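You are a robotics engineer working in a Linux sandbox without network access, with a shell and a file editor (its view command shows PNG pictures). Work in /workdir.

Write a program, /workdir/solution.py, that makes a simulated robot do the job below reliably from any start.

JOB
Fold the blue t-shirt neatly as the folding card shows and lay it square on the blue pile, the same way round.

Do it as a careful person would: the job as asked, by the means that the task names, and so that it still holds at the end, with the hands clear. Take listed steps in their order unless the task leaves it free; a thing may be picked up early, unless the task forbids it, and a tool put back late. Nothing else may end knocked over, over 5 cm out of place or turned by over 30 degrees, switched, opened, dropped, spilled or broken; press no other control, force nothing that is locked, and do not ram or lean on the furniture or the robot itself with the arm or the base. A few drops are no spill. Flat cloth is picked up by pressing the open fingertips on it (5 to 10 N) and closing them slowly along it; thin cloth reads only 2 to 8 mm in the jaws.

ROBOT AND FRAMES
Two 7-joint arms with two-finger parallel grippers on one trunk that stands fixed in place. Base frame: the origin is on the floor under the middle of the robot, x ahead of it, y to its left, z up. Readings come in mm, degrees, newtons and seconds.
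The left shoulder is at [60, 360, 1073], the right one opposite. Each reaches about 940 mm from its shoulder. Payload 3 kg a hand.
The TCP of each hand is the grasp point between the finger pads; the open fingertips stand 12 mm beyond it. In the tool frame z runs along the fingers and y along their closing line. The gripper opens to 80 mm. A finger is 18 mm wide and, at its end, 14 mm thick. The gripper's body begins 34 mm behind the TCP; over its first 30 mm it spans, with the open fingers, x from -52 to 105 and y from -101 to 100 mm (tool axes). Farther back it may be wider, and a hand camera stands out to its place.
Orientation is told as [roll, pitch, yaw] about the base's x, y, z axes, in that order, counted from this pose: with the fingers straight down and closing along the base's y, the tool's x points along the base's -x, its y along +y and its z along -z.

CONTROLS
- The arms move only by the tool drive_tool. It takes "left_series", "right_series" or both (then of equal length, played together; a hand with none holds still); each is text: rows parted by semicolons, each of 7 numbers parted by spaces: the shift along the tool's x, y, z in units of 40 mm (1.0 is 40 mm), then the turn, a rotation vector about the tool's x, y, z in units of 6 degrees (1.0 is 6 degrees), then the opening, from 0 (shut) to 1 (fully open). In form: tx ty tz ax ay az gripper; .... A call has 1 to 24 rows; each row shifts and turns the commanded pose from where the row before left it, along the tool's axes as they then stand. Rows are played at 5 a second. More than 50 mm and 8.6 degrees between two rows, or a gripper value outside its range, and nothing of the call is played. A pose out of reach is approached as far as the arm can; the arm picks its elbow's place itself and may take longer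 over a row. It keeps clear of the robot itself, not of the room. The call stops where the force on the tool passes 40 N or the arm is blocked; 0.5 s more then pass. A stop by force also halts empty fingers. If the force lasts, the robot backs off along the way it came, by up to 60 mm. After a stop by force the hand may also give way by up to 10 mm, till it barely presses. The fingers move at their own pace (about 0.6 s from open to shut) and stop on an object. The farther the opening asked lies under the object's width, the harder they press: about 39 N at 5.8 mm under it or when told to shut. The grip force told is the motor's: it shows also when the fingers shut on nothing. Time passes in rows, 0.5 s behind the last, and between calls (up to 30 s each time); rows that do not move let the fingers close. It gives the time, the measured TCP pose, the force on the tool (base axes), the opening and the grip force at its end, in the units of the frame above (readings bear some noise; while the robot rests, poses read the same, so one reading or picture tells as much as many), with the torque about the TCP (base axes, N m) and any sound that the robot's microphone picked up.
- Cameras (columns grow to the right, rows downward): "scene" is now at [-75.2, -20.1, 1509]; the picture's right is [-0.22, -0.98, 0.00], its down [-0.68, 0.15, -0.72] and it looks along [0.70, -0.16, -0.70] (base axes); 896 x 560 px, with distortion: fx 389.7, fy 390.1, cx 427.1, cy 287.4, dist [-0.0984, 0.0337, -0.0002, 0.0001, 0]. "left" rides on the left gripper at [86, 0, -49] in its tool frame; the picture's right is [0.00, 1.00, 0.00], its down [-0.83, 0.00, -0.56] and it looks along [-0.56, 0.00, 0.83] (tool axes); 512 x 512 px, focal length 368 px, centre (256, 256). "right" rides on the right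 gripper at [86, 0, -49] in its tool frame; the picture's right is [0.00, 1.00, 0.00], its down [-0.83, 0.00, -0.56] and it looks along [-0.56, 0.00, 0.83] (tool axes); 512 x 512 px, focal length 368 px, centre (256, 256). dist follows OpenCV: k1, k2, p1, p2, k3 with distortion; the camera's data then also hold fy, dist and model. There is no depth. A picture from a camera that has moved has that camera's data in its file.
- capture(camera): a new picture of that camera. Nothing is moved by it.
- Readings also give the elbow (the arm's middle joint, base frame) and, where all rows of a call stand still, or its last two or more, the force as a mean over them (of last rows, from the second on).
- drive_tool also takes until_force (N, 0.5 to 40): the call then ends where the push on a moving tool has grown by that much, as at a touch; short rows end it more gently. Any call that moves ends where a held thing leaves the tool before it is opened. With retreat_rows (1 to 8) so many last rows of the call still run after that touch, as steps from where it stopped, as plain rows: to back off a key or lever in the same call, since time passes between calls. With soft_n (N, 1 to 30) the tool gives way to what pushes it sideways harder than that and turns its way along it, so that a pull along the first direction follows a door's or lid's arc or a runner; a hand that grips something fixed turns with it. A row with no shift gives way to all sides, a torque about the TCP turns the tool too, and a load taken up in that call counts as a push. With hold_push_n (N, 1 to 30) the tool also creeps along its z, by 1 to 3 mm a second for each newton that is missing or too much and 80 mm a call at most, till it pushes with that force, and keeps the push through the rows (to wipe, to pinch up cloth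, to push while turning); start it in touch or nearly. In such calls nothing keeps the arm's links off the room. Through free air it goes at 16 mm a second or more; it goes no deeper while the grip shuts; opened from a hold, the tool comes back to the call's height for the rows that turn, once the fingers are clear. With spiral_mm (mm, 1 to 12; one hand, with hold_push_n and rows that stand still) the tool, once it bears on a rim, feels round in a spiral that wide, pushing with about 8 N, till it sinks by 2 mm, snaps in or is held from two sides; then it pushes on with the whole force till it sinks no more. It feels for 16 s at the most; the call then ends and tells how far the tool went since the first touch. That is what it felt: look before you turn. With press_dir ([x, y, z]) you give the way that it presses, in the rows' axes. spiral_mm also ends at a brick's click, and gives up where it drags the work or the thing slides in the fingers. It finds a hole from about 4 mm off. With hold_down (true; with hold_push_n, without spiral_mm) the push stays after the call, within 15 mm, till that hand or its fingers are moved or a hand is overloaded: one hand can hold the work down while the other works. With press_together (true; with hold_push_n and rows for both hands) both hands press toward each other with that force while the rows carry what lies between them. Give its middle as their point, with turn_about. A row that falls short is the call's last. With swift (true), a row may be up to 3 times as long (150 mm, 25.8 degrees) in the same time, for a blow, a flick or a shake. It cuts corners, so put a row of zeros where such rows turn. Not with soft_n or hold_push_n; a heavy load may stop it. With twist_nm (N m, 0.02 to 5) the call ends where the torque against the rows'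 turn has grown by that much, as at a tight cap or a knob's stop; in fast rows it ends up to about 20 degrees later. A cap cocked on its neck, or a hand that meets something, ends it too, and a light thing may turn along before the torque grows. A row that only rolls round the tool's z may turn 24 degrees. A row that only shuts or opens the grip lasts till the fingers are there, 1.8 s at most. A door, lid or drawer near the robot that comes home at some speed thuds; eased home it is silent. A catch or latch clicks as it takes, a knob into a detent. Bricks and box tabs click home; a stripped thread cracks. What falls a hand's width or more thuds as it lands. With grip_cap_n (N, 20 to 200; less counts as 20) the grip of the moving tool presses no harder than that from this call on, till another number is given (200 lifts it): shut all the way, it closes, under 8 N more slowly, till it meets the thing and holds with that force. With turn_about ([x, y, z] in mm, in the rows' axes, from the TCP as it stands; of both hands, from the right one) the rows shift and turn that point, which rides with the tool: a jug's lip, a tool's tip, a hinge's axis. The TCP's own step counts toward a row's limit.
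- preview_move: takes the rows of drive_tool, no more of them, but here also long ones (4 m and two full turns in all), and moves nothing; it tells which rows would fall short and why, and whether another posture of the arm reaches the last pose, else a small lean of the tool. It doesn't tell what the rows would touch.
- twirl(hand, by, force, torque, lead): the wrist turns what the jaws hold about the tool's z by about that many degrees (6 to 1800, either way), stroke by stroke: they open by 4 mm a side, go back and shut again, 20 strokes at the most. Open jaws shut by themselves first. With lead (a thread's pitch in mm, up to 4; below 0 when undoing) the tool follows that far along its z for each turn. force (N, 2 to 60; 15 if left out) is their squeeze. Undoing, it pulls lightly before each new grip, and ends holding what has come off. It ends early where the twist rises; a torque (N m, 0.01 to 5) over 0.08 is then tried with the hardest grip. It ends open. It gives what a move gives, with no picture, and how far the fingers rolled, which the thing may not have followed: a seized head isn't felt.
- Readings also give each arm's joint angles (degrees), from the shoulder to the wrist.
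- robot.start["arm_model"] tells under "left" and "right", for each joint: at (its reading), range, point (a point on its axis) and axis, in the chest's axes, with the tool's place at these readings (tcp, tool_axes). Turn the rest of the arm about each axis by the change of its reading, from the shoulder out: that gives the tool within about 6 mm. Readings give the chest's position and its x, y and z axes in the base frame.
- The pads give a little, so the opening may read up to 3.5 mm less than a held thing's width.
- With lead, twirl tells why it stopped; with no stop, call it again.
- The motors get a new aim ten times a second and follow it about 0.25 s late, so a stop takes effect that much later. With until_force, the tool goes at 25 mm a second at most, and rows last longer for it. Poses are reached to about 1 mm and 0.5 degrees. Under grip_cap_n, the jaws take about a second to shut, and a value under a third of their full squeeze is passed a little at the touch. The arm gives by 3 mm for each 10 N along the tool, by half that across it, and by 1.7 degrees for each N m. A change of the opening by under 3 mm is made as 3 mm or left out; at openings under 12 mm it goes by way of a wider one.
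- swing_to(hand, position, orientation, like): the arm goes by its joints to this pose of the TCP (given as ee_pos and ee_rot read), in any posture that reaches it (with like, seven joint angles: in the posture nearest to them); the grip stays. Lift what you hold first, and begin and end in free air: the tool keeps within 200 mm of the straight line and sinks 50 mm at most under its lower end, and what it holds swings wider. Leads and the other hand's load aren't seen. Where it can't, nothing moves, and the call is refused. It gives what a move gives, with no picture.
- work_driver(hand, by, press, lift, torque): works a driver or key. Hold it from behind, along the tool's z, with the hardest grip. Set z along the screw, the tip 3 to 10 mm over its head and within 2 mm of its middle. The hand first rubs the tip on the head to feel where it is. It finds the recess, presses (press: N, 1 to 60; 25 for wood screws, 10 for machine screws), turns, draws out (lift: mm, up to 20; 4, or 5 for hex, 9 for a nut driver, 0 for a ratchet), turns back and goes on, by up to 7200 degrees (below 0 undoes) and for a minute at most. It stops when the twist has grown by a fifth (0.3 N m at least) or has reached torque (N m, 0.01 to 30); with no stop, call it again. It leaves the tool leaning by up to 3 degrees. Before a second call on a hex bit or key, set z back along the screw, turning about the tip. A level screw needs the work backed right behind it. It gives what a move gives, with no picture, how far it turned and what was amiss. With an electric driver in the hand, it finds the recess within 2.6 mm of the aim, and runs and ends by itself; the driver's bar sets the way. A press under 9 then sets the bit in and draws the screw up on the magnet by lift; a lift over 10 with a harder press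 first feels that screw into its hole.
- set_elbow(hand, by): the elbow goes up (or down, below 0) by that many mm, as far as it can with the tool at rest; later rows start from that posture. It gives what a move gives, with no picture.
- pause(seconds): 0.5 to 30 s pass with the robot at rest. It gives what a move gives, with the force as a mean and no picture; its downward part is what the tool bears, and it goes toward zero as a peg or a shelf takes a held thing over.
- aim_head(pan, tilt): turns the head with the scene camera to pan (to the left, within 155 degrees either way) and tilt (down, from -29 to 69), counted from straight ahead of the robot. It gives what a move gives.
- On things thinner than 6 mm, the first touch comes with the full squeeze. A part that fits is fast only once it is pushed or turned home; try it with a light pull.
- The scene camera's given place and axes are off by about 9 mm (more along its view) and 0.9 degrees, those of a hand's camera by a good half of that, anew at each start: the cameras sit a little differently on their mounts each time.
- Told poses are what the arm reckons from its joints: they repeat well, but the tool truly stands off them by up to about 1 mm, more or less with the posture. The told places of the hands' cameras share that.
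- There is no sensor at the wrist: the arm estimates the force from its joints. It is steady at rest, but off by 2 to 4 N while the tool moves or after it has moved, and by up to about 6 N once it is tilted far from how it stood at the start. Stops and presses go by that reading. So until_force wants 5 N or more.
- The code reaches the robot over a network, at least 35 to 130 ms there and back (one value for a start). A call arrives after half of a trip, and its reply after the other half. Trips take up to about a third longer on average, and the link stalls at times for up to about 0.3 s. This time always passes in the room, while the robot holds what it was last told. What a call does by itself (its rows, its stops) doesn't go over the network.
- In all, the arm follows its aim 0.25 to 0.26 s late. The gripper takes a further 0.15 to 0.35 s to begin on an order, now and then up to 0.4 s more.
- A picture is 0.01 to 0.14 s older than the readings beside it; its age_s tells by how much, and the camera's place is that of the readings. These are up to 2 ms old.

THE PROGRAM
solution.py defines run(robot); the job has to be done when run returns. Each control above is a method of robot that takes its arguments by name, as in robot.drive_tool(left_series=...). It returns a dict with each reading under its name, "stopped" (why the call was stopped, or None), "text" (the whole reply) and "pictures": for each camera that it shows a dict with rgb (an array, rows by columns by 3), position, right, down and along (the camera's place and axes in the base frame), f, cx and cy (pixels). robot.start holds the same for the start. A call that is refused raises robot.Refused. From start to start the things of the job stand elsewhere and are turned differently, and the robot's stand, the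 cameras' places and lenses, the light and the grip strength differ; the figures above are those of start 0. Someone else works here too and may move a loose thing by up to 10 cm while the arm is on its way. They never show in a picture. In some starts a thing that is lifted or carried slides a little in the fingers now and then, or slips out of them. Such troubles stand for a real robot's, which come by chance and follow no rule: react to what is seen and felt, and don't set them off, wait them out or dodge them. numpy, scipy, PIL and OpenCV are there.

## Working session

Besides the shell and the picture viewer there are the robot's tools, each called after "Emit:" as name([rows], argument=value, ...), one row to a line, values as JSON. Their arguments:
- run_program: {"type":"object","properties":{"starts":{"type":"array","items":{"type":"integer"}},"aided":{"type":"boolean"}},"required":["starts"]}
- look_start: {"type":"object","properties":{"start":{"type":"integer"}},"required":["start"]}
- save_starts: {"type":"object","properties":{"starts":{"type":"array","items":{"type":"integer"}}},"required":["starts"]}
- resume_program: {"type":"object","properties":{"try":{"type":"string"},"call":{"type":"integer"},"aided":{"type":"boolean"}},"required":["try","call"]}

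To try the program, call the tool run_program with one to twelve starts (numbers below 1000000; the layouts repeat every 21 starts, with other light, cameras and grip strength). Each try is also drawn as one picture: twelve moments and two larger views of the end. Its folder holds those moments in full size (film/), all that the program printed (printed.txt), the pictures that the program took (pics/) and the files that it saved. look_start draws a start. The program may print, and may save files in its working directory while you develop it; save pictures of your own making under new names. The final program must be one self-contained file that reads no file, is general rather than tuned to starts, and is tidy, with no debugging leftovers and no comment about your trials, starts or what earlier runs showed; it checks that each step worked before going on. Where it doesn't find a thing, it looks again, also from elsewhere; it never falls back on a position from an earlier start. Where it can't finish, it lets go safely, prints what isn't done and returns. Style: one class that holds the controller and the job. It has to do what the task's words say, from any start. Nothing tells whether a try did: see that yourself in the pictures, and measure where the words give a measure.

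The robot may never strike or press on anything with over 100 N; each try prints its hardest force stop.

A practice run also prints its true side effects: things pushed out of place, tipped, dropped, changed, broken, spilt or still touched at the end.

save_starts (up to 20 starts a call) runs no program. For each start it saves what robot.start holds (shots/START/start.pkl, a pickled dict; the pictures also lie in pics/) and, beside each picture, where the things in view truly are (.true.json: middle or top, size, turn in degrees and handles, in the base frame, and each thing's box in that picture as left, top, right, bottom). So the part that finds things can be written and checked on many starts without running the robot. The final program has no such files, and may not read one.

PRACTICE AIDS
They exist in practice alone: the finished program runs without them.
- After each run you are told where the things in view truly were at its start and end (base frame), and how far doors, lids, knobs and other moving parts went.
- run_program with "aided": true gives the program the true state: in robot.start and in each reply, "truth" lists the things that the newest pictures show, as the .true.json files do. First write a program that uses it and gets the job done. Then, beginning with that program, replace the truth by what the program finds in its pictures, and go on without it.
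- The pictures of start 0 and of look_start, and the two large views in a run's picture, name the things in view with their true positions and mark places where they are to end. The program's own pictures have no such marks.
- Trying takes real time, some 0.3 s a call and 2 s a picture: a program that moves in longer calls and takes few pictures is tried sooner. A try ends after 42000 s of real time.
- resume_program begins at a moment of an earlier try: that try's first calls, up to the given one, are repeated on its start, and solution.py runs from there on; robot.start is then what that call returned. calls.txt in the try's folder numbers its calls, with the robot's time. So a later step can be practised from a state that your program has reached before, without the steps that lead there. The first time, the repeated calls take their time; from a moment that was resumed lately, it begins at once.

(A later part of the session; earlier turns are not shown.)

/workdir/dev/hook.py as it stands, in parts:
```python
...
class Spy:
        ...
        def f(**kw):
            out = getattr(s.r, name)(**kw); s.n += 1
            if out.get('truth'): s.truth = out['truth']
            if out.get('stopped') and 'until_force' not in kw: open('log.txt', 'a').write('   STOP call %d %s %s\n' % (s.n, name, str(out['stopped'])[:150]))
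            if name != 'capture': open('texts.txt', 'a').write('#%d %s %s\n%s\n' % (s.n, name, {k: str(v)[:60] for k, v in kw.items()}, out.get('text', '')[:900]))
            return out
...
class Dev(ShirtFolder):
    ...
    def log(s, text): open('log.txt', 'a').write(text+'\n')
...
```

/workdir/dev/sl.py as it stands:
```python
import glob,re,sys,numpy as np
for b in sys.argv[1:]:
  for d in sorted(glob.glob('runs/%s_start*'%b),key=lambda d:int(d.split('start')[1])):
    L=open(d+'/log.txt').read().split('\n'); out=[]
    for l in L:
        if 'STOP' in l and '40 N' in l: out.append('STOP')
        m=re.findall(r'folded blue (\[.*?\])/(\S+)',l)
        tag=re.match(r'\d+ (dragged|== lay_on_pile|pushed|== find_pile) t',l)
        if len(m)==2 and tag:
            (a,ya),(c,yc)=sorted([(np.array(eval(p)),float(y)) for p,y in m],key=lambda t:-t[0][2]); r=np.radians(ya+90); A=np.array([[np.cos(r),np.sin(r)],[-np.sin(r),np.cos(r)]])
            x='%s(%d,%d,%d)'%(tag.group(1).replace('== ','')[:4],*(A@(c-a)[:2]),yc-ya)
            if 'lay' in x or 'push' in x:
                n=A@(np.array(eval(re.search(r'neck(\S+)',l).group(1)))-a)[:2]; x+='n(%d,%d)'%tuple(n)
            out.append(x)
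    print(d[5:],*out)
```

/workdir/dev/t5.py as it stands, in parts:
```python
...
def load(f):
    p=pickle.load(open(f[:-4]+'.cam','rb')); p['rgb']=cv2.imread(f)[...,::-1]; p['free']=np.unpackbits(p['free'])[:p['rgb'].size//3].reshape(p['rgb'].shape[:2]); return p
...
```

```bash
cd /workdir; cat dev/t5.py; cat dev/s.py; ls runs/034_start66/v/*.jpg | xargs -n1 basename | tr '\n' ' '; for s in 61 66 69; do grep " spread t\|== fold_near\|== fold_far\|hanging" runs/034_start$s/log.txt | sed 's/ J\[[^ ]*//' | cut -c1-230; done
```

```text
import sys,glob,pickle,cv2,re,numpy as np
np.set_printoptions(precision=1,suppress=True,legacy='1.25')
exec(open('dev/sol.py').read())
def load(f):
    p=pickle.load(open(f[:-4]+'.cam','rb')); p['rgb']=cv2.imread(f)[...,::-1]; p['free']=np.unpackbits(p['free'])[:p['rgb'].size//3].reshape(p['rgb'].shape[:2]); return p
s=ShirtFolder.__new__(ShirtFolder); s.table=740.; R=[]
for b in sys.argv[1:]:
  for d in sorted(glob.glob('runs/%s_start*'%b),key=lambda d:int(d.split('start')[1])):
    L=open(d+'/log.txt').read().split('\n'); g=lambda t:sorted(glob.glob(d+'/v/*_%s_*.jpg'%t))
    o=s.outlines([load(f) for f in g('foldhem')[:2]],s.at((760,20),10),(320,440))[0]
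    near,far=s.profile(o,180),s.profile(o,0); y0=o[:,1].min(); y=y0+371; mid=(near+far)/2
    l=[l for l in L if '== fold_far' in l][0]; nk=eval(re.search(r'neck(\S+)',l).group(1))
    at=lambda q,v:np.median(q[abs(q[:,1]-v)<25,0]); x=np.median(mid[abs(mid[:,1]-y)<60,0])
    t0=-np.degrees(np.arctan(s.line(mid[16:-4])[1])); t1=-np.degrees(np.arctan(s.line(mid[16:84])[1])); tn=np.degrees(np.arctan2(nk[0]-x,y-nk[1]))
    R.append([t0,t1,tn]+[at(near,y0+v)-x for v in (80,220,371,510,630)]+[at(far,y0+v)-x for v in (80,220,371,510,630)]+[nk[0]-x,o[:,1].max()-y0])
    print(d[5:],np.array(R[-1][:3]),np.array(R[-1][3:]).round().astype(int))
R=np.array(R); print(R.mean(0)); print(R.std(0)); print(np.std(R[:,0]-R[:,2]),np.std(R[:,1]-R[:,2]))
"""s.py runglob pattern[,pattern] [cols] [H] [x0,x1,y0,y1,z]: sheet of my saved pictures (v/*.jpg)"""
import sys; sys.path.insert(0,'/workdir/dev')
from tl import *
def loadv(f):
    p=pickle.load(open(f[:-4]+'.cam','rb')); p['rgb']=cv2.imread(f[:-4]+'.jpg')[...,::-1].copy()
    h,w=p['rgb'].shape[:2]; p['free']=np.unpackbits(p['free'])[:h*w].reshape(h,w); return p
def runs(a):
    return sorted(sum([glob.glob('/workdir/runs/'+b+'*' if '_' not in b else '/workdir/runs/'+b) for b in a.split(',')],[]),key=lambda d:(d.split('/')[-1][:3],int(d.split('start')[-1].split('_')[0])))
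def mosaic(ps,box,H):
    res=(box[1]-box[0])/H; xs=np.arange(box[1],box[0],-res); ys=np.arange(box[3],box[2],-res)
    X,Y=np.meshgrid(xs,ys,indexing='ij'); P=np.stack([X,Y,np.full_like(X,box[4])],-1)
    best=np.zeros(X.shape); out=np.zeros(X.shape+(3,),np.uint8)
    for p in ps:
        uv=project(p,P).astype(np.float32); r=p['position']-P; st=r[...,2]/np.linalg.norm(r,axis=-1)*cv2.remap(p['free'],uv,None,cv2.INTER_NEAREST)
        im=top(p,*box,res=res); im=cv2.convertScaleAbs(im,alpha=150/np.percentile(p['rgb'],80)); out[st>best]=im[st>best]; best=np.maximum(best,st)
    return out
if __name__=='__main__':
    a=sys.argv[1:]+[None]*5; H=int(a[3] or 300); ims=[]
    for d in runs(a[0]):
        for pat in a[1].split(','):
            join='+' in pat; pat=pat.replace('+',''); idx=None
            if '@' in pat: pat,idx=pat.split('@')
            fs=sorted(glob.glob(d+'/v/*'+pat+'*.jpg'))
            groups=[fs[i:i+2] for i in range(0,len(fs),2)] if join else [[f] for f in fs]
            if idx is not None: groups=groups[int(idx):][:1]
            if not groups: ims.append(np.zeros((9,9,3),np.uint8))
            for g in groups:
                f=g[0]
                if a[4]: im=mosaic([loadv(f) for f in g],[float(v) for v in a[4].split(',')],H)
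                else:
                    im=cv2.imread(f); c=[int(v) for v in os.environ.get('C','30,480,150,780').split(',')]
                    im=im[c[0]:c[1],c[2]:c[3]] if 'scene' in f else im[::-1,::-1]
                    im=cv2.convertScaleAbs(cv2.resize(im,None,fx=H/im.shape[0],fy=H/im.shape[0],interpolation=cv2.INTER_AREA),alpha=1.2)
                cv2.putText(im,d.split('start')[-1]+' '+os.path.basename(f)[:-4],(3,H-6),0,.45,(0,255,255),1); ims.append(im)
    sheet(ims,min(int(a[2] or 4),len(ims)),'/workdir/pics/'+os.environ.get('O','a')+'.jpg')
002_getready_scene.jpg 004_getready_left.jpg 005_getready_right.jpg 007_getready_left.jpg 008_getready_right.jpg 010_getready_left.jpg 011_getready_right.jpg 013_getready_left.jpg 014_getready_right.jpg 016_getready_left.jpg 017_getready_right.jpg 019_getready_left.jpg 020_getready_right.jpg 025_takeside_left.jpg 026_takeside_right.jpg 028_takeside_right.jpg 032_pinched_left.jpg 033_pinched_right.jpg 042_foldfarside_left.jpg 043_foldfarside_right.jpg 047_pinched_left.jpg 048_pinched_right.jpg 056_foldhem_left.jpg 057_foldhem_right.jpg 062_pinched_right.jpg 068_pinched_left.jpg 078_fetchpile_right.jpg 080_fetchpile_right.jpg 087_fetchpile_right.jpg 089_fetchpile_right.jpg 091_layonpile_left.jpg 092_layonpile_right.jpg 097_pinched_right.jpg 103_pinched_left.jpg 112_checkstack_right.jpg 114_checkstack_right.jpg 121_returnpile_right.jpg 123_returnpile_right.jpg 125_final_right.jpg 35 hanging t34.9 L[639,179,1490] w2.4 R[641,-364,1490] w2.8 F[0,0,-2][3,1,0] own[[641,203,1488],[639,267,1042],[660,-183,803],[644,-382,1487]] neck[704,-348,1114] o0.09 top1489 @09:48
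36 spread t38.3 L[499,283,775] w2.4 R[392,-251,777] w2.8 own[[499,307,769],[856,268,742],[648,-160,741],[392,-267,769]] neck[718,-341,742] o0.75 top776 @09:50
36 == spread t38.3 L[499,283,775] w2.4 R[392,-251,777] w2.8 own[[499,307,769],[856,268,742],[648,-160,741],[392,-267,769]] neck[718,-341,742] o0.75 top776 box[[898,239,742],[494,306,751],[385,-261,764],[796,-363,742]] @09:50
39 == fold_near_side t44.0 L[672,283,883] w23.6 R[805,-252,882] w23.6 own[[696,299,748],[855,268,742],[649,-162,741],[818,-253,773]] neck[724,-342,742] o0.51 top776 box[[842,-328,746],[862,278,742],[587,297,755],[601,-342,746]] @0
53 == fold_far_side t66.4 L[850,318,881] w23.8 R[859,-299,880] w23.6 own[[779,338,742],[663,332,742],[797,-177,741],[665,-203,745]] neck[702,-320,742] o0.50 top778 box[[831,-309,760],[848,335,761],[603,340,756],[580,-317,742]] @10
35 hanging t36.0 L[639,179,1490] w2.3 R[638,-363,1490] w2.0 F[1,-2,-1][-2,-1,-3] own[[656,196,1483],[684,250,1019],[669,-193,802],[639,-383,1488]] neck[696,-365,1115] o0.10 top1488 @09:47
36 spread t39.5 L[504,286,776] w2.0 R[392,-253,776] w2.0 own[[516,300,763],[951,243,742],[624,-189,741],[391,-273,771]] neck[688,-358,742] o0.77 top775 @09:49
36 == spread t39.5 L[504,286,776] w2.0 R[392,-253,776] w2.0 own[[516,300,763],[951,243,742],[624,-189,741],[391,-273,771]] neck[688,-358,742] o0.77 top775 box[[957,239,750],[514,311,744],[385,-267,765],[809,-361,753]] @09:49
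39 == fold_near_side t44.9 L[671,283,882] w24.2 R[805,-253,881] w24.2 own[[692,301,754],[950,243,742],[625,-190,741],[808,-257,780]] neck[689,-357,742] o0.52 top780 box[[956,239,751],[594,294,747],[581,-350,751],[811,-360,752]] @0
54 == fold_far_side t68.3 L[850,318,882] w23.8 R[860,-320,881] w24.2 own[[751,339,742],[697,306,741],[783,-217,741],[625,-199,747]] neck[750,-332,742] o0.49 top766 box[[822,-345,751],[838,328,753],[584,322,747],[595,-332,741]] @10
35 hanging t37.6 L[642,180,1490] w2.7 R[636,-364,1489] w2.9 F[2,0,-1][1,2,-1] own[[646,200,1487],[692,257,1031],[659,-179,802],[639,-381,1486]] neck[689,-360,1111] o0.10 top1494 @09:49
36 spread t41.5 L[502,284,776] w2.7 R[391,-251,778] w2.9 own[[503,304,770],[908,272,742],[635,-173,741],[391,-267,770]] neck[705,-347,742] o0.76 top781 @09:51
36 == spread t41.5 L[502,284,776] w2.7 R[391,-251,778] w2.9 own[[503,304,770],[908,272,742],[635,-173,741],[391,-267,770]] neck[705,-347,742] o0.76 top781 box[[920,274,742],[503,304,770],[384,-261,765],[823,-345,752]] @09:51
39 == fold_near_side t47.0 L[672,283,883] w23.6 R[805,-252,879] w23.8 own[[683,305,750],[908,272,742],[636,-175,741],[816,-251,772]] neck[706,-349,742] o0.52 top775 box[[826,-345,750],[920,274,742],[582,280,756],[588,-340,753]] @0
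53 == fold_far_side t68.8 L[850,318,880] w24.3 R[860,-298,881] w23.6 own[[758,346,742],[681,324,742],[787,-187,741],[628,-195,750]] neck[725,-321,742] o0.49 top771 box[[847,-300,747],[835,334,752],[591,338,743],[581,-304,744]] @10
```

```bash
cd /workdir; cat > dev/nk.py <<'E'
import glob,re,sys,numpy as np
R=[]
for b in sys.argv[1:]:
  for d in sorted(glob.glob('runs/%s_start*'%b),key=lambda d:int(d.split('start')[1])):
    L=open(d+'/log.txt').read().split('\n'); g=lambda t,k:np.array(eval(re.search(k+r'(\[\S+)',[l for l in L if t in l][0]).group(1)))
    try:
        l=[l for l in L if '== lay_on_pile' in l][0]; m=re.findall(r'folded blue (\[.*?\])/(\S+)',l); a,ya=max([(np.array(eval(p)),float(y)) for p,y in m],key=lambda t:t[0][2]); r=np.radians(ya+90)
        lat=(g('== lay_on_pile','neck')-a)[:2]@(-np.sin(r),np.cos(r))
    except Exception: lat=np.nan
    try: o=g('== spread','own'); n=g('== spread','neck'); h=g('== spread',' R'); f=g('== fold_far','neck'); e=float(L[-2].split()[1]) if L[-2].startswith('edge') else np.nan
    except Exception: continue
    R.append([n[0]-h[0],n[1]-h[1],o[3][0]-h[0],o[3][1]-h[1],o[1][0]-o[0][0],o[2][0]-n[0],g('== fold_near','neck')[0],e+261-f[0],lat,e]); print(d[5:],' '.join('%5.0f'%v for v in R[-1]))
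R=np.array(R); R=R[np.isfinite(R).all(1)]; print('neck-cuff x,y; vertex-hand x,y; hem width; far cuff; neck x folded; far edge-neck; final lateral; edge'); print(R.mean(0).round(),R.std(0).round(),np.corrcoef(R.T)[-2].round(2))
E
python dev/nk.py 032 034; python dev/s.py 034 "foldfarside+" 6 330 500,1000,-420,360,746
```

```text
032_start36   334   -86     0    -9   438   -92   722    98    -1   511
032_start38   327   -95     1   -14   354   -62   718    90    21   558
032_start39   336   -87     1    -5   377   -90   723   118    13   509
032_start40   341   -88     1    -9   369   -88   731   106    -6   559
032_start41   336   -91     0    -6   384   -91   723   105    16   509
032_start42   344   -79     0   -10   380   -95   737   113     3   560
032_start43   332   -82     0    -7   386   -65   726   116    15   560
032_start44   348   -87     1    -9   374   -82   737   118    -4   508
032_start45   320   -66     1    -8   409   -71   716   110     4   560
032_start46   331   -87     0   -12   375   -71   727   112     8   560
032_start47   347   -90     0   -11   353  -101   739   124    -4   510
034_start60   319   -90    -1   -16   424   -80   711   116    -7   510
034_start61   326   -90     0   -16   357   -70   724   118   -20   560
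034_start62   329   -89     1   -17   395   -72   724    96    11   512
034_start63   315   -86     1   -16   408   -67   711   114     4   562
034_start64   311   -81     1   -18   379   -39   709   107   -15   560
034_start65   325   -86     0   -16   377   -70   717   nan   nan   nan
034_start66   296  -105    -1   -20   435   -64   689    72    33   561
034_start67   307   -88     0   -16   425   -41   704   103     8   561
034_start68   335   -84     0   -17   417   -67   725   110    -6   510
034_start69   314   -96     0   -16   405   -70   706    96     5   560
034_start70   334   -91     0   -19   391   -71   728   112    11   510
034_start71   324   -89     1   -16   394   -72   719   102     3   560
neck-cuff x,y; vertex-hand x,y; hem width; far cuff; neck x folded; far edge-neck; final lateral; edge
[328. -88.   0. -13. 392. -74. 720. 107.   4. 540.] [13.  7.  1.  4. 25. 15. 12. 11. 12. 25.] [-0.25 -0.4  -0.14  0.05  0.2   0.05 -0.34 -0.59  1.    0.07]
```

View /workdir/pics/a.jpg

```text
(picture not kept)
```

```bash
cd /workdir; python dev/t5.py 032 2>&1 | tail -16; python dev/t5.py 034; python dev/s.py 034 "foldhem+" 6 330 500,900,-380,380,750
```

```text
032_start36 [-0.5  1.3  1.9] [-130 -134 -132 -126 -118  148  136  132  134  142   12  691]
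Traceback (most recent call last):
  File "/workdir/dev/t5.py", line 10, in <module>
    o=s.outlines([load(f) for f in g('foldhem')[:2]],s.at((760,20),10),(320,440))[0]
      ~~~~~~~~~~~~~~~~~~~~~~~~~~~~~~~~~~~~~~~~~~~~~~~~~~~~~~~~~~~~~~~~~~~~~~~~~~~^^^
IndexError: list index out of range
034_start60 [-0.1  2.2  1.8] [-117 -124 -125 -119 -116  143  132  125  127  139   11  688]
034_start61 [-0.4  1.1 -0.6] [-127 -134 -134 -126 -114  143  135  134  131  140   -4  681]
034_start62 [0.6 1.6 4. ] [-126 -133 -136 -131 -128  144  140  135  133  131   24  694]
034_start63 [0.2 2.9 2.6] [-110 -120 -124 -122 -116  140  132  124  130  142   16  695]
034_start64 [-1.5  1.   2.1] [-121 -130 -132 -126 -120  133  128  132  137  142   13  690]
034_start65 [0.9 2.2 1.3] [-116 -126 -129 -127 -124  142  135  129  126  129    8  692]
034_start66 [0.6 3.1 7.9] [-113 -123 -129 -124 -120  152  136  127  127  134   48  692]
034_start67 [1.9 3.3 3.5] [-108 -118 -124 -124 -122  146  136  124  124  138   22  690]
034_start68 [0.3 1.8 1. ] [-115 -122 -122 -120 -117  134  128  122  122  131    6  690]
034_start69 [-0.7  2.9  3.6] [-116 -127 -128 -117 -112  145  135  127  126  132   22  688]
034_start70 [0.5 2.8 1.2] [-117 -129 -132 -126 -120  146  136  130  129  131    7  691]
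034_start71 [0.4 1.8 2.4] [-118 -130 -132 -124 -124  138  134  132  126  126   14  684]
[   0.2    2.2    2.6 -117.1 -126.2 -129.  -123.8 -119.3  142.3  133.8
  128.5  128.3  134.5   15.6  689.6]
[ 0.8  0.7  2.   5.3  4.8  4.2  3.7  4.3  5.1  3.3  3.9  3.9  5.2 12.3
  3.8]
1.9870859374029095 1.7514282010078257
```

View /workdir/pics/a.jpg

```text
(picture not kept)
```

```bash
cd /workdir; ls shots/0/pics; python -c "
import json;print(json.dumps(json.load(open('shots/0/pics/000_scene.true.json')))[:2500])"; ls runs/034_start61 runs/034_start61/film; python dev/s.py 034 "layonpile+" 6 330 490,890,-60,420,755
```

```text
000_left.json
000_left.png
000_left.true.json
000_right.json
000_right.png
000_right.true.json
000_scene.json
000_scene.png
000_scene.true.json
{"time_s": 0.0, "things": [{"name": "blue t-shirt", "centre": [755.0, -169.0, 755.0], "corners": [[801.0, -419.0, 760.0], [802.0, 121.0, 744.0], [608.0, 72.0, 756.0], [726.0, -424.0, 751.0]], "top_z": 796.0, "own_corners": [[814.0, 105.0, 755.0], [786.0, 92.0, 742.0], [859.0, -56.0, 771.0], [624.0, -208.0, 751.0]], "lies_open": 0.32, "neck": [786.0, -319.0, 747.0], "box": [309, 245, 497, 328]}]}
runs/034_start61:
calls.txt
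film
film.png
log.txt
pics
printed.txt
solution.py
state023.pkl
state029.pkl
state030.pkl
state033.pkl
state034.pkl
state035.pkl
state036.pkl
state038.pkl
state039.pkl
state042.pkl
state043.pkl
state044.pkl
state047.pkl
state048.pkl
state049.pkl
state050.pkl
state051.pkl
state052.pkl
state053.pkl
state057.pkl
state059.pkl
state060.pkl
state062.pkl
state063.pkl
state065.pkl
state066.pkl
state068.pkl
state069.pkl
state070.pkl
state071.pkl
state072.pkl
state073.pkl
state084.pkl
state089.pkl
state092.pkl
state094.pkl
state095.pkl
state097.pkl
state098.pkl
state100.pkl
state101.pkl
state103.pkl
state104.pkl
state105.pkl
state106.pkl
state107.pkl
state108.pkl
state114.pkl
state117.pkl
state118.pkl
state123.pkl
state125.pkl
texts.txt
v

runs/034_start61/film:
00_0s.png
01_8s.png
02_25s.png
03_38s.png
04_49s.png
05_69s.png
06_81s.png
07_104s.png
08_119s.png
09_135s.png
10_162s.png
11_177s.png
```

View /workdir/pics/a.jpg

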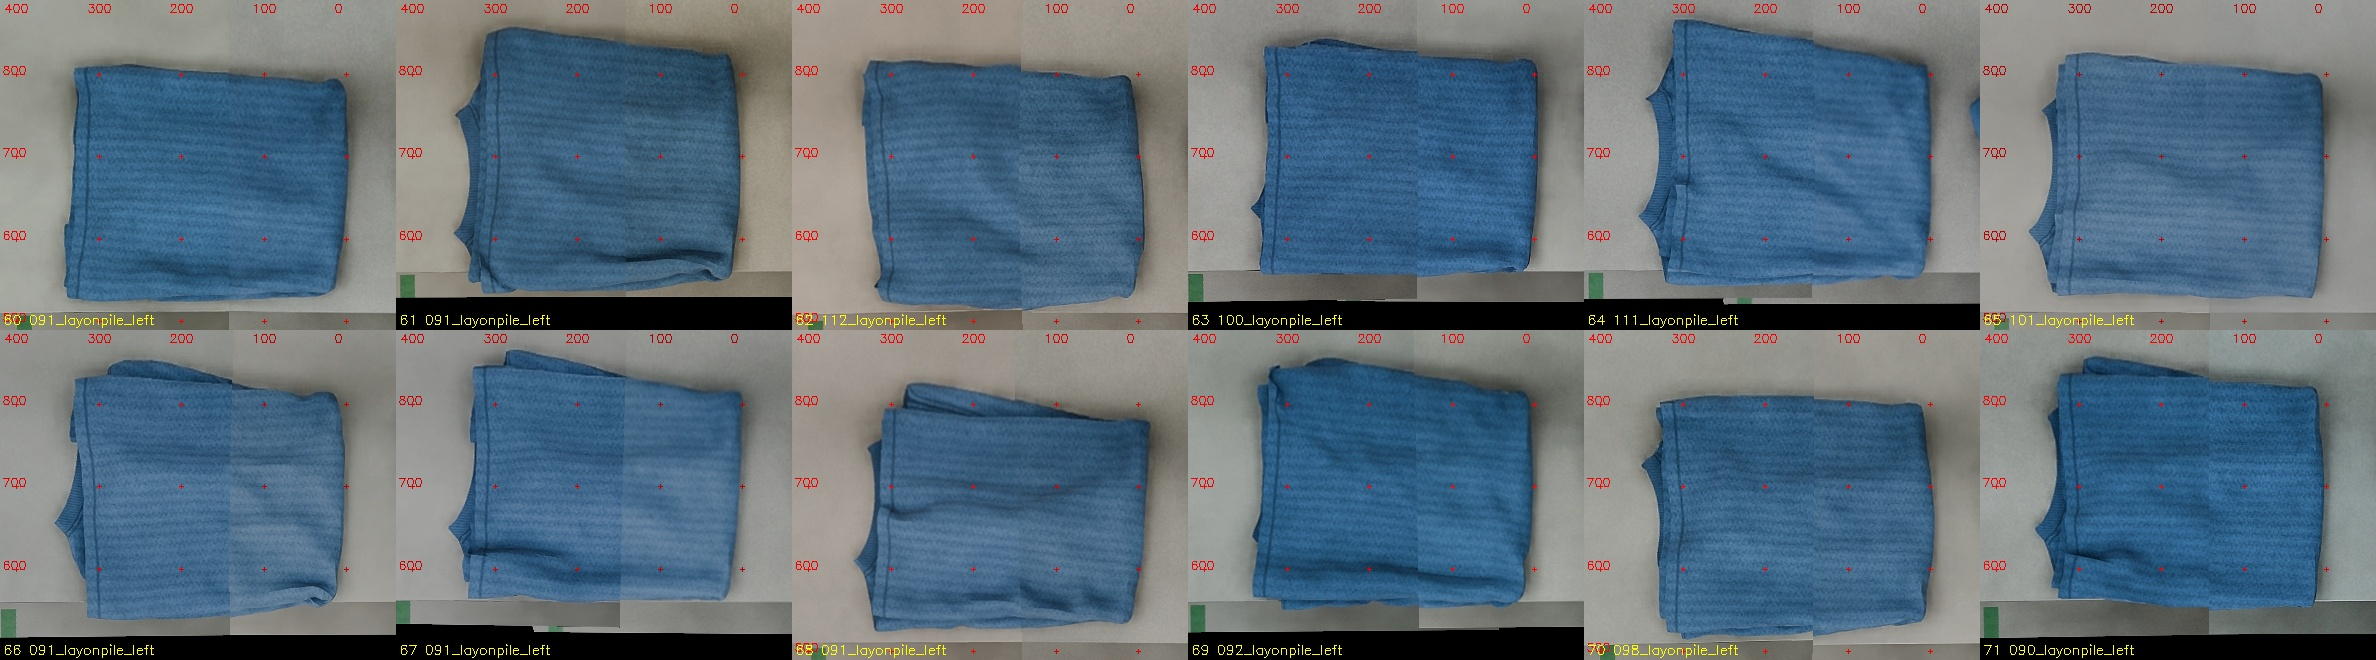

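```bash
cd /workdir; cat dev/tw.py; python dev/tw.py 034 2>&1 | tail -30; cat dev/sk.py | head -30
```

```text
import re,glob,sys,numpy as np
from scipy.spatial.transform import Rotation as R
def calls(d):
    T=open(d+'/texts.txt').read().split('\n#'); out={}
    for t in T:
        n=int(t.lstrip('#').split()[0]); g=lambda k:np.array(eval(re.search(k+r': (.*)',t).group(1)))
        try: out[n]={h:(g(h+'_ee_pos'),R.from_euler('xyz',g(h+'_ee_rot'),degrees=True).as_matrix()@np.diag([-1.,1,-1]),g(h+'_force')) for h in('left','right')}
        except Exception: pass
    return out
if __name__=='__main__':
  for d in sorted(glob.glob('runs/%s_start*'%sys.argv[1]),key=lambda d:int(d.split('start')[1])):
    C=calls(d); L=open(d+'/log.txt').read().split('\n'); at=lambda n:C[max(k for k in C if k<=n)]
    txt=d.split('start')[1]+' '+' '.join(re.findall(r": (\d+)[,}]",L[0][L[0].find('inset'):]))
    pin=[]
    for l in L:
        m=re.match(r'(\d+) (pinched|lifted|carried)',l)
        if not m: continue
        c=at(int(m.group(1))); u=c['left'][0]+12*c['left'][1][:,2]-c['right'][0]-12*c['right'][1][:,2]; sp=np.linalg.norm(u); u/=sp
        a={h:np.degrees(np.arcsin(c[h][1][:,2]@u)) for h in c}
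        if m.group(2)=='pinched': pin.append((a,sp))
        else: txt+=' | %s L%4.0f R%4.0f sp%4.0f/%3.0f'%(m.group(2)[:4],pin[-1][0]['left']-a['left'],a['right']-pin[-1][0]['right'],sp-pin[-1][1],sp)
    print(txt)
60  | lift L   8 R  -2 sp  -0/168 | lift L   6 R  -2 sp  -3/170 | carr L  13 R  -3 sp  -6/168
61  | lift L   5 R  -2 sp   1/187 | lift L   4 R  -1 sp  -2/187 | carr L  17 R  -2 sp  -2/187
62  | lift L   5 R  -2 sp  -1/187 | lift L   6 R  -2 sp  -1/179 | carr L  12 R  -2 sp  -2/178
63  | lift L   2 R  -3 sp  -3/162 | lift L   4 R  -2 sp  -2/165 | carr L  18 R  -3 sp  -2/164
64  | lift L   5 R  -1 sp  -0/179 | lift L   6 R  -2 sp  -3/175 | carr L  17 R  -3 sp  -3/175
65  | lift L   6 R  -2 sp  -3/174
66  | lift L   7 R  -3 sp  -6/169 | lift L   4 R  -1 sp  -2/167 | carr L  16 R  -2 sp  -3/167
67  | lift L   4 R  -3 sp  -1/166 | lift L   4 R  -3 sp  -1/163 | carr L  18 R  -4 sp  -2/162
68  | lift L   9 R  -2 sp   1/161 | lift L   6 R  -2 sp  -2/152 | carr L  13 R  -3 sp  -3/151
69  | lift L   5 R  -3 sp  -3/172 | lift L   4 R  -2 sp  -2/170 | carr L  17 R  -2 sp  -3/169
70  | lift L   7 R  -2 sp  -3/178 | lift L   5 R  -2 sp  -0/177 | carr L  12 R  -2 sp  -2/175
71  | lift L   5 R  -3 sp  -1/179 | lift L   3 R  -2 sp  -3/175 | carr L  17 R  -2 sp  -2/175
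import sys,glob,pickle,cv2,re,numpy as np
np.set_printoptions(precision=1,suppress=True,legacy='1.25')
exec(open('dev/sol.py').read())
def load(f):
    p=pickle.load(open(f[:-4]+'.cam','rb')); p['rgb']=cv2.imread(f)[...,::-1]; p['free']=np.unpackbits(p['free'])[:p['rgb'].size//3].reshape(p['rgb'].shape[:2]); return p
s=ShirtFolder.__new__(ShirtFolder); s.table=740.; R=[]
def printangle(p,flat):
    im=cv2.remap(s.blue(p),s.project(p,flat),None,cv2.INTER_LINEAR); m=(im<0).astype(np.uint8); m[:60]=m[-130:]=0; m[:,:70]=m[:,-70:]=0
    n,lab,st,_=cv2.connectedComponentsWithStats(m); k=1+np.argmax(st[1:,2]); r,c=np.nonzero(lab==k); a=np.polyfit(c-180,r-225,1)
    return -np.degrees(np.arctan(a[0])),a[1],(c.min()+c.max())/2-180
for b in sys.argv[1:]:
  for d in sorted(glob.glob('runs/%s_start*'%b),key=lambda d:int(d.split('start')[1])):
    L=open(d+'/log.txt').read().split('\n'); g=lambda t:sorted(glob.glob(d+'/v/*_%s_*.jpg'%t))
    try:
        o=s.outlines([load(f) for f in g('layonpile')[:2]],s.at((760,200),14),(320,260))[0]
        y0=o[:,1].min(); near,far=s.profile(o,180),s.profile(o,0); sel=(near[:,1]>y0+30)&(near[:,1]<y0+290)
        an,af=[np.degrees(np.arctan(np.polyfit(q[sel,1],q[sel,0],1)[0])) for q in (near,far)]
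        f=[l for l in L if l.startswith('   found (([')and l.count('[')==2 and l.count(',')==6][-1]; F,N,turn,w,_=eval(f[9:])
        ey=[o[(abs(o[:,0]-q[0])<12)&(o[:,1]<y0+60),1].mean() for q in (F,N)]; J=F[1]-ey[0]+32,N[1]-ey[1]+32
        l=[l for l in L if '== return_pile' in l][0]; pc=[np.array(eval(m)) for m in re.findall(r'folded blue (\[.*?\])',l)]; yaw=[float(m) for m in re.findall(r'folded blue \[.*?\]/(\S+)',l)]
        k=int(np.argmax([p[2] for p in pc])); pc=pc[k]; yaw=yaw[k]+90; A=np.array([s.heading(yaw),s.heading(yaw+90),UP]); flat=s.grid((0,0,0),(225,180))@A+(pc[0],pc[1],804)
        P=load(g('returnpile')[-1]); pa=printangle(P,flat); neck=(np.array(eval(re.search(r'neck(\S+)',l).group(1)))-pc)@A.T
        if abs(neck[1])>80: continue
        q=(s.outlines([P],np.array([pc[0],pc[1],792.]),(250,220),least=50000)[0]-pc[:2])@A[:2,:2].T
        ne=np.array([(y,q[abs(q[:,1]-y)<3,0].min()) for y in range(-110,111,10)]); na=-np.degrees(np.arctan(np.polyfit(*ne.T,1)[0]))
        pn=[l for l in L if 'viewed' in l][-1]; nk=eval(re.search(r'neck(\S+)',pn).group(1)); off=nk[0]-(F[0]+N[0])/2+np.tan(np.radians(turn))*(nk[1]-F[1])
        R.append((an,af,turn,J[0],J[1],off,pa[0],na,neck[1]))
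        print('%s near side %4.1f far side %4.1f turn %4.1f J %2.0f %2.0f true off %3.0f | print %4.1f at %3.0f,%3.0f edge %4.1f neck %3.0f'%(d[5:],an,af,turn,*J,off,*pa,na,neck[1]))
    except Exception as e: print(d,repr(e))
R=np.array(R); print(R.mean(0)); np.set_printoptions(precision=2); print(np.corrcoef(np.c_[R,(R[:,0]+R[:,1])/2+R[:,2],R[:,3]-R[:,4]].T)[6:9])
```

```bash
cd /workdir; python - <<'E'
import cv2,glob,numpy as np
T=[]
for d in sorted(glob.glob('runs/034_start*')):
    f=glob.glob(d+'/v/*_final_right.jpg')
    if not f: continue
    im=cv2.imread(f[0])[::-1,::-1][120:400]; im=cv2.convertScaleAbs(im,alpha=170/np.percentile(im,80)); cv2.putText(im,d[-2:],(4,20),0,.7,(0,0,255),2); T.append(im)
while len(T)%4: T.append(T[0]*0)
cv2.imwrite('pics/a.jpg',np.vstack([np.hstack(T[i:i+4]) for i in range(0,len(T),4)]))
E
```

```text
(no output)
```

View /workdir/pics/a.jpg

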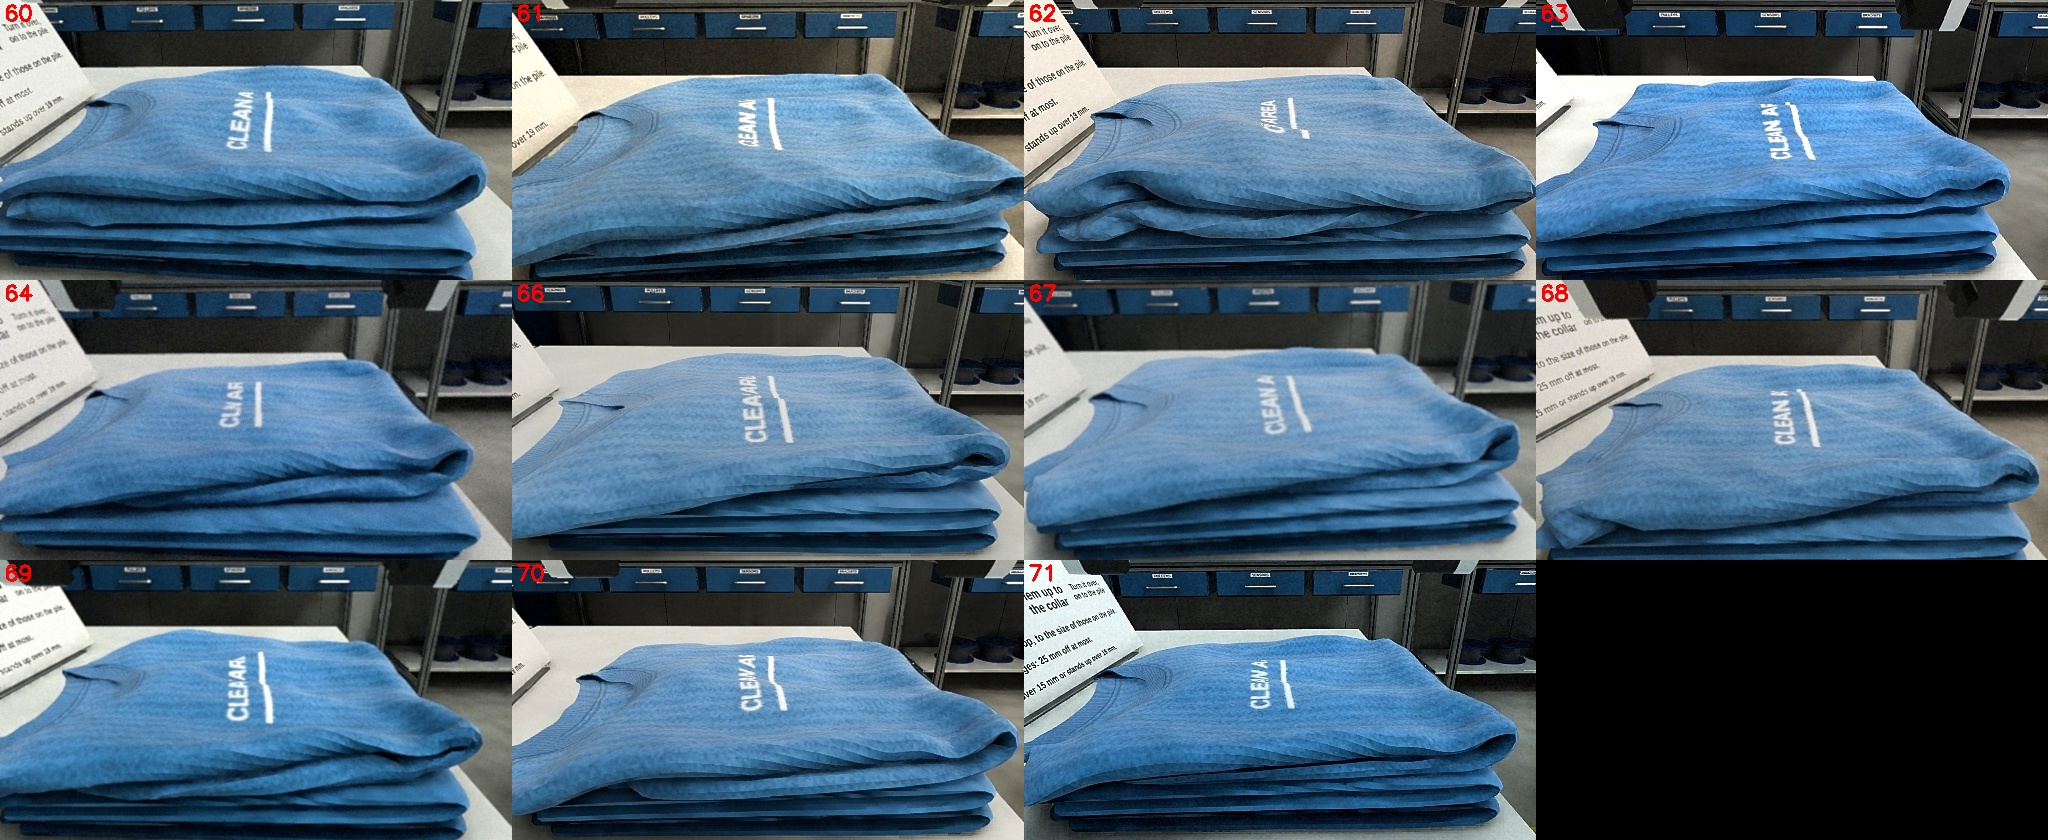

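View /workdir/runs/034_start62/film.png

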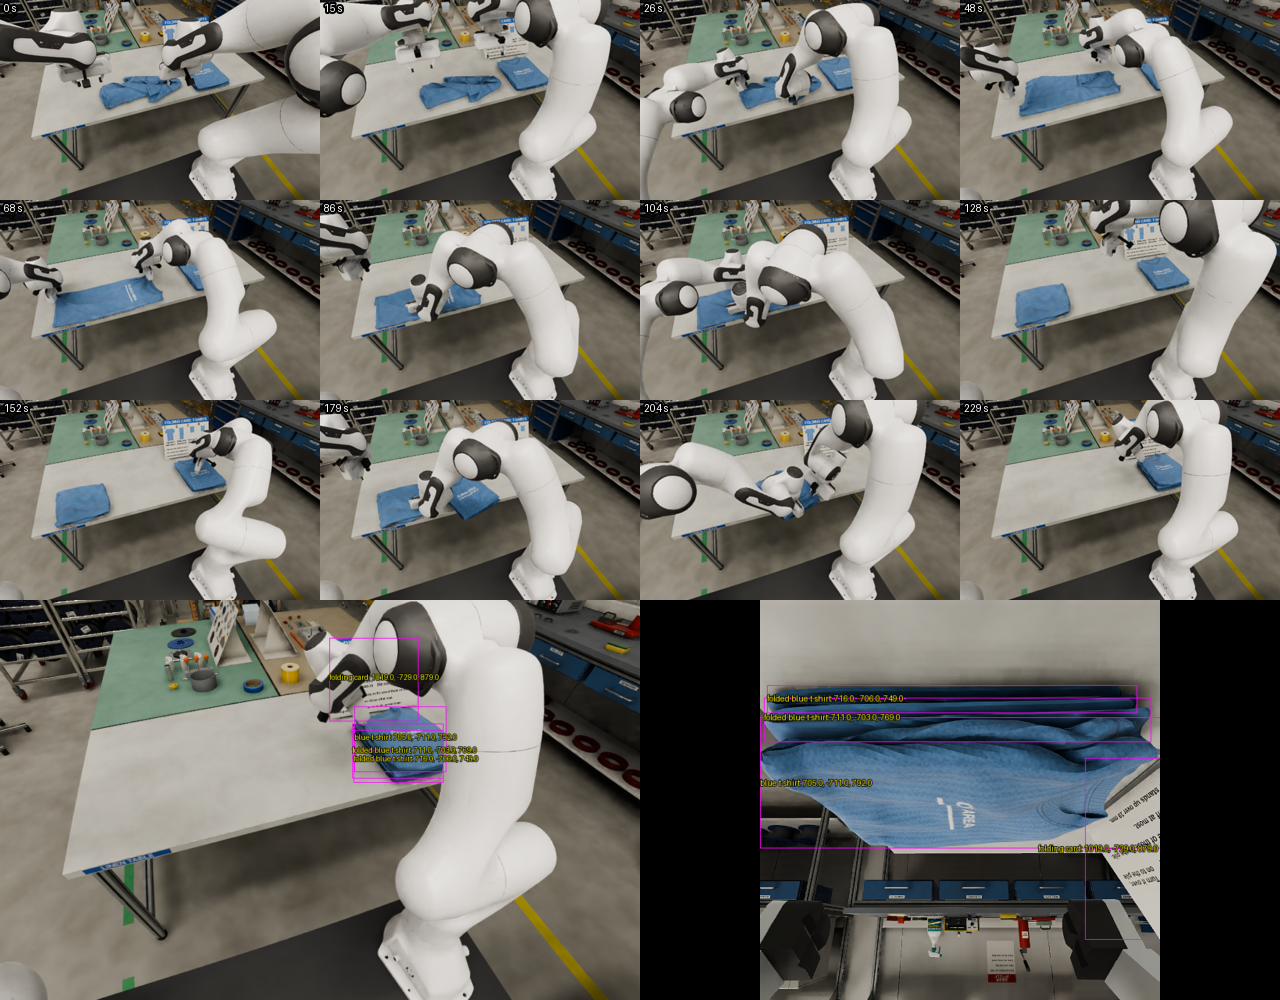

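```bash
cd /workdir; cat dev/r13.py
```

```text
def run(robot):
    s = Dev(Spy(robot)); s.shots=(); s.p['joints']=1; k=START%12; s.save=lambda:0
    s.stages('survey'); pile=s.pile; edge=560 if k in (0,1,3,4,6,8) else 510
    s.table=740+62.; s.edge=edge; inset=[40,52][k//2%2]
    s.holding=lambda:True
    def poly(P):
        P=np.array(P,float); return np.concatenate([np.linspace(a,b,int(np.linalg.norm(b-a))) for a,b in zip(P,np.roll(P,-1,0))])
    def view(height,y=(170,-230)):
        axes = s.attitude(0, -8)
        s.move(**{h: [(s.at((s.edge + 30, v), 440-62) - axes @ CAMERA_IN_TOOL, axes, 1.0), ()] for h, v in zip(HANDS, y)})
        for h in HANDS: s.relax(h)
        n=s.edge+22; W=276
        if s.stage=='foldhem': return poly([(n,342),(n+W,342),(n+W,-345),(n,-345)])
        return poly([(n,345),(n+W,345),(n+W,0),(n,0)])
    def nopinch(grips,opening,least,force=0,rows=0,step=120):
        s.move(step=step,**{h: [(p + 40 * UP, axes, opening), (p + 6 * UP,)] for h, (p, axes) in grips.items()}); s.note('pinch')
        if 'left' in grips: s.table=740. if s.stage!='foldhem' else 740.+40
        return True
    s.pinch=nopinch; s.view_shirt=view; tw=[0,8,16][k%3]; s.p.update(inset=inset,inset2=inset,twist=tw,near_twist=tw,push_lean=[18,14][k//6],push_step=[25,40][k//3%2])
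    s.log(str(s.p)); s.stages('fold_hem','part_hands')
    s.table=740+62.; s.pile=(np.array([s.edge+[112,130][k//3%2],-245.-[0,20][k//3%2]]),[15,21,9][k%3],353,282); s.pile_top=779+25
    s.stages('lay_on_pile')
    s.table=740.5; s.pile=pile; s.p['pile_y']=-670
    s.stages('fetch_pile')
    s.home=(np.array([s.pile[0][0]+55,-930]),*s.home[1:]); s.log('home %s'%(s.home,))
    s.stages('return_pile')
```

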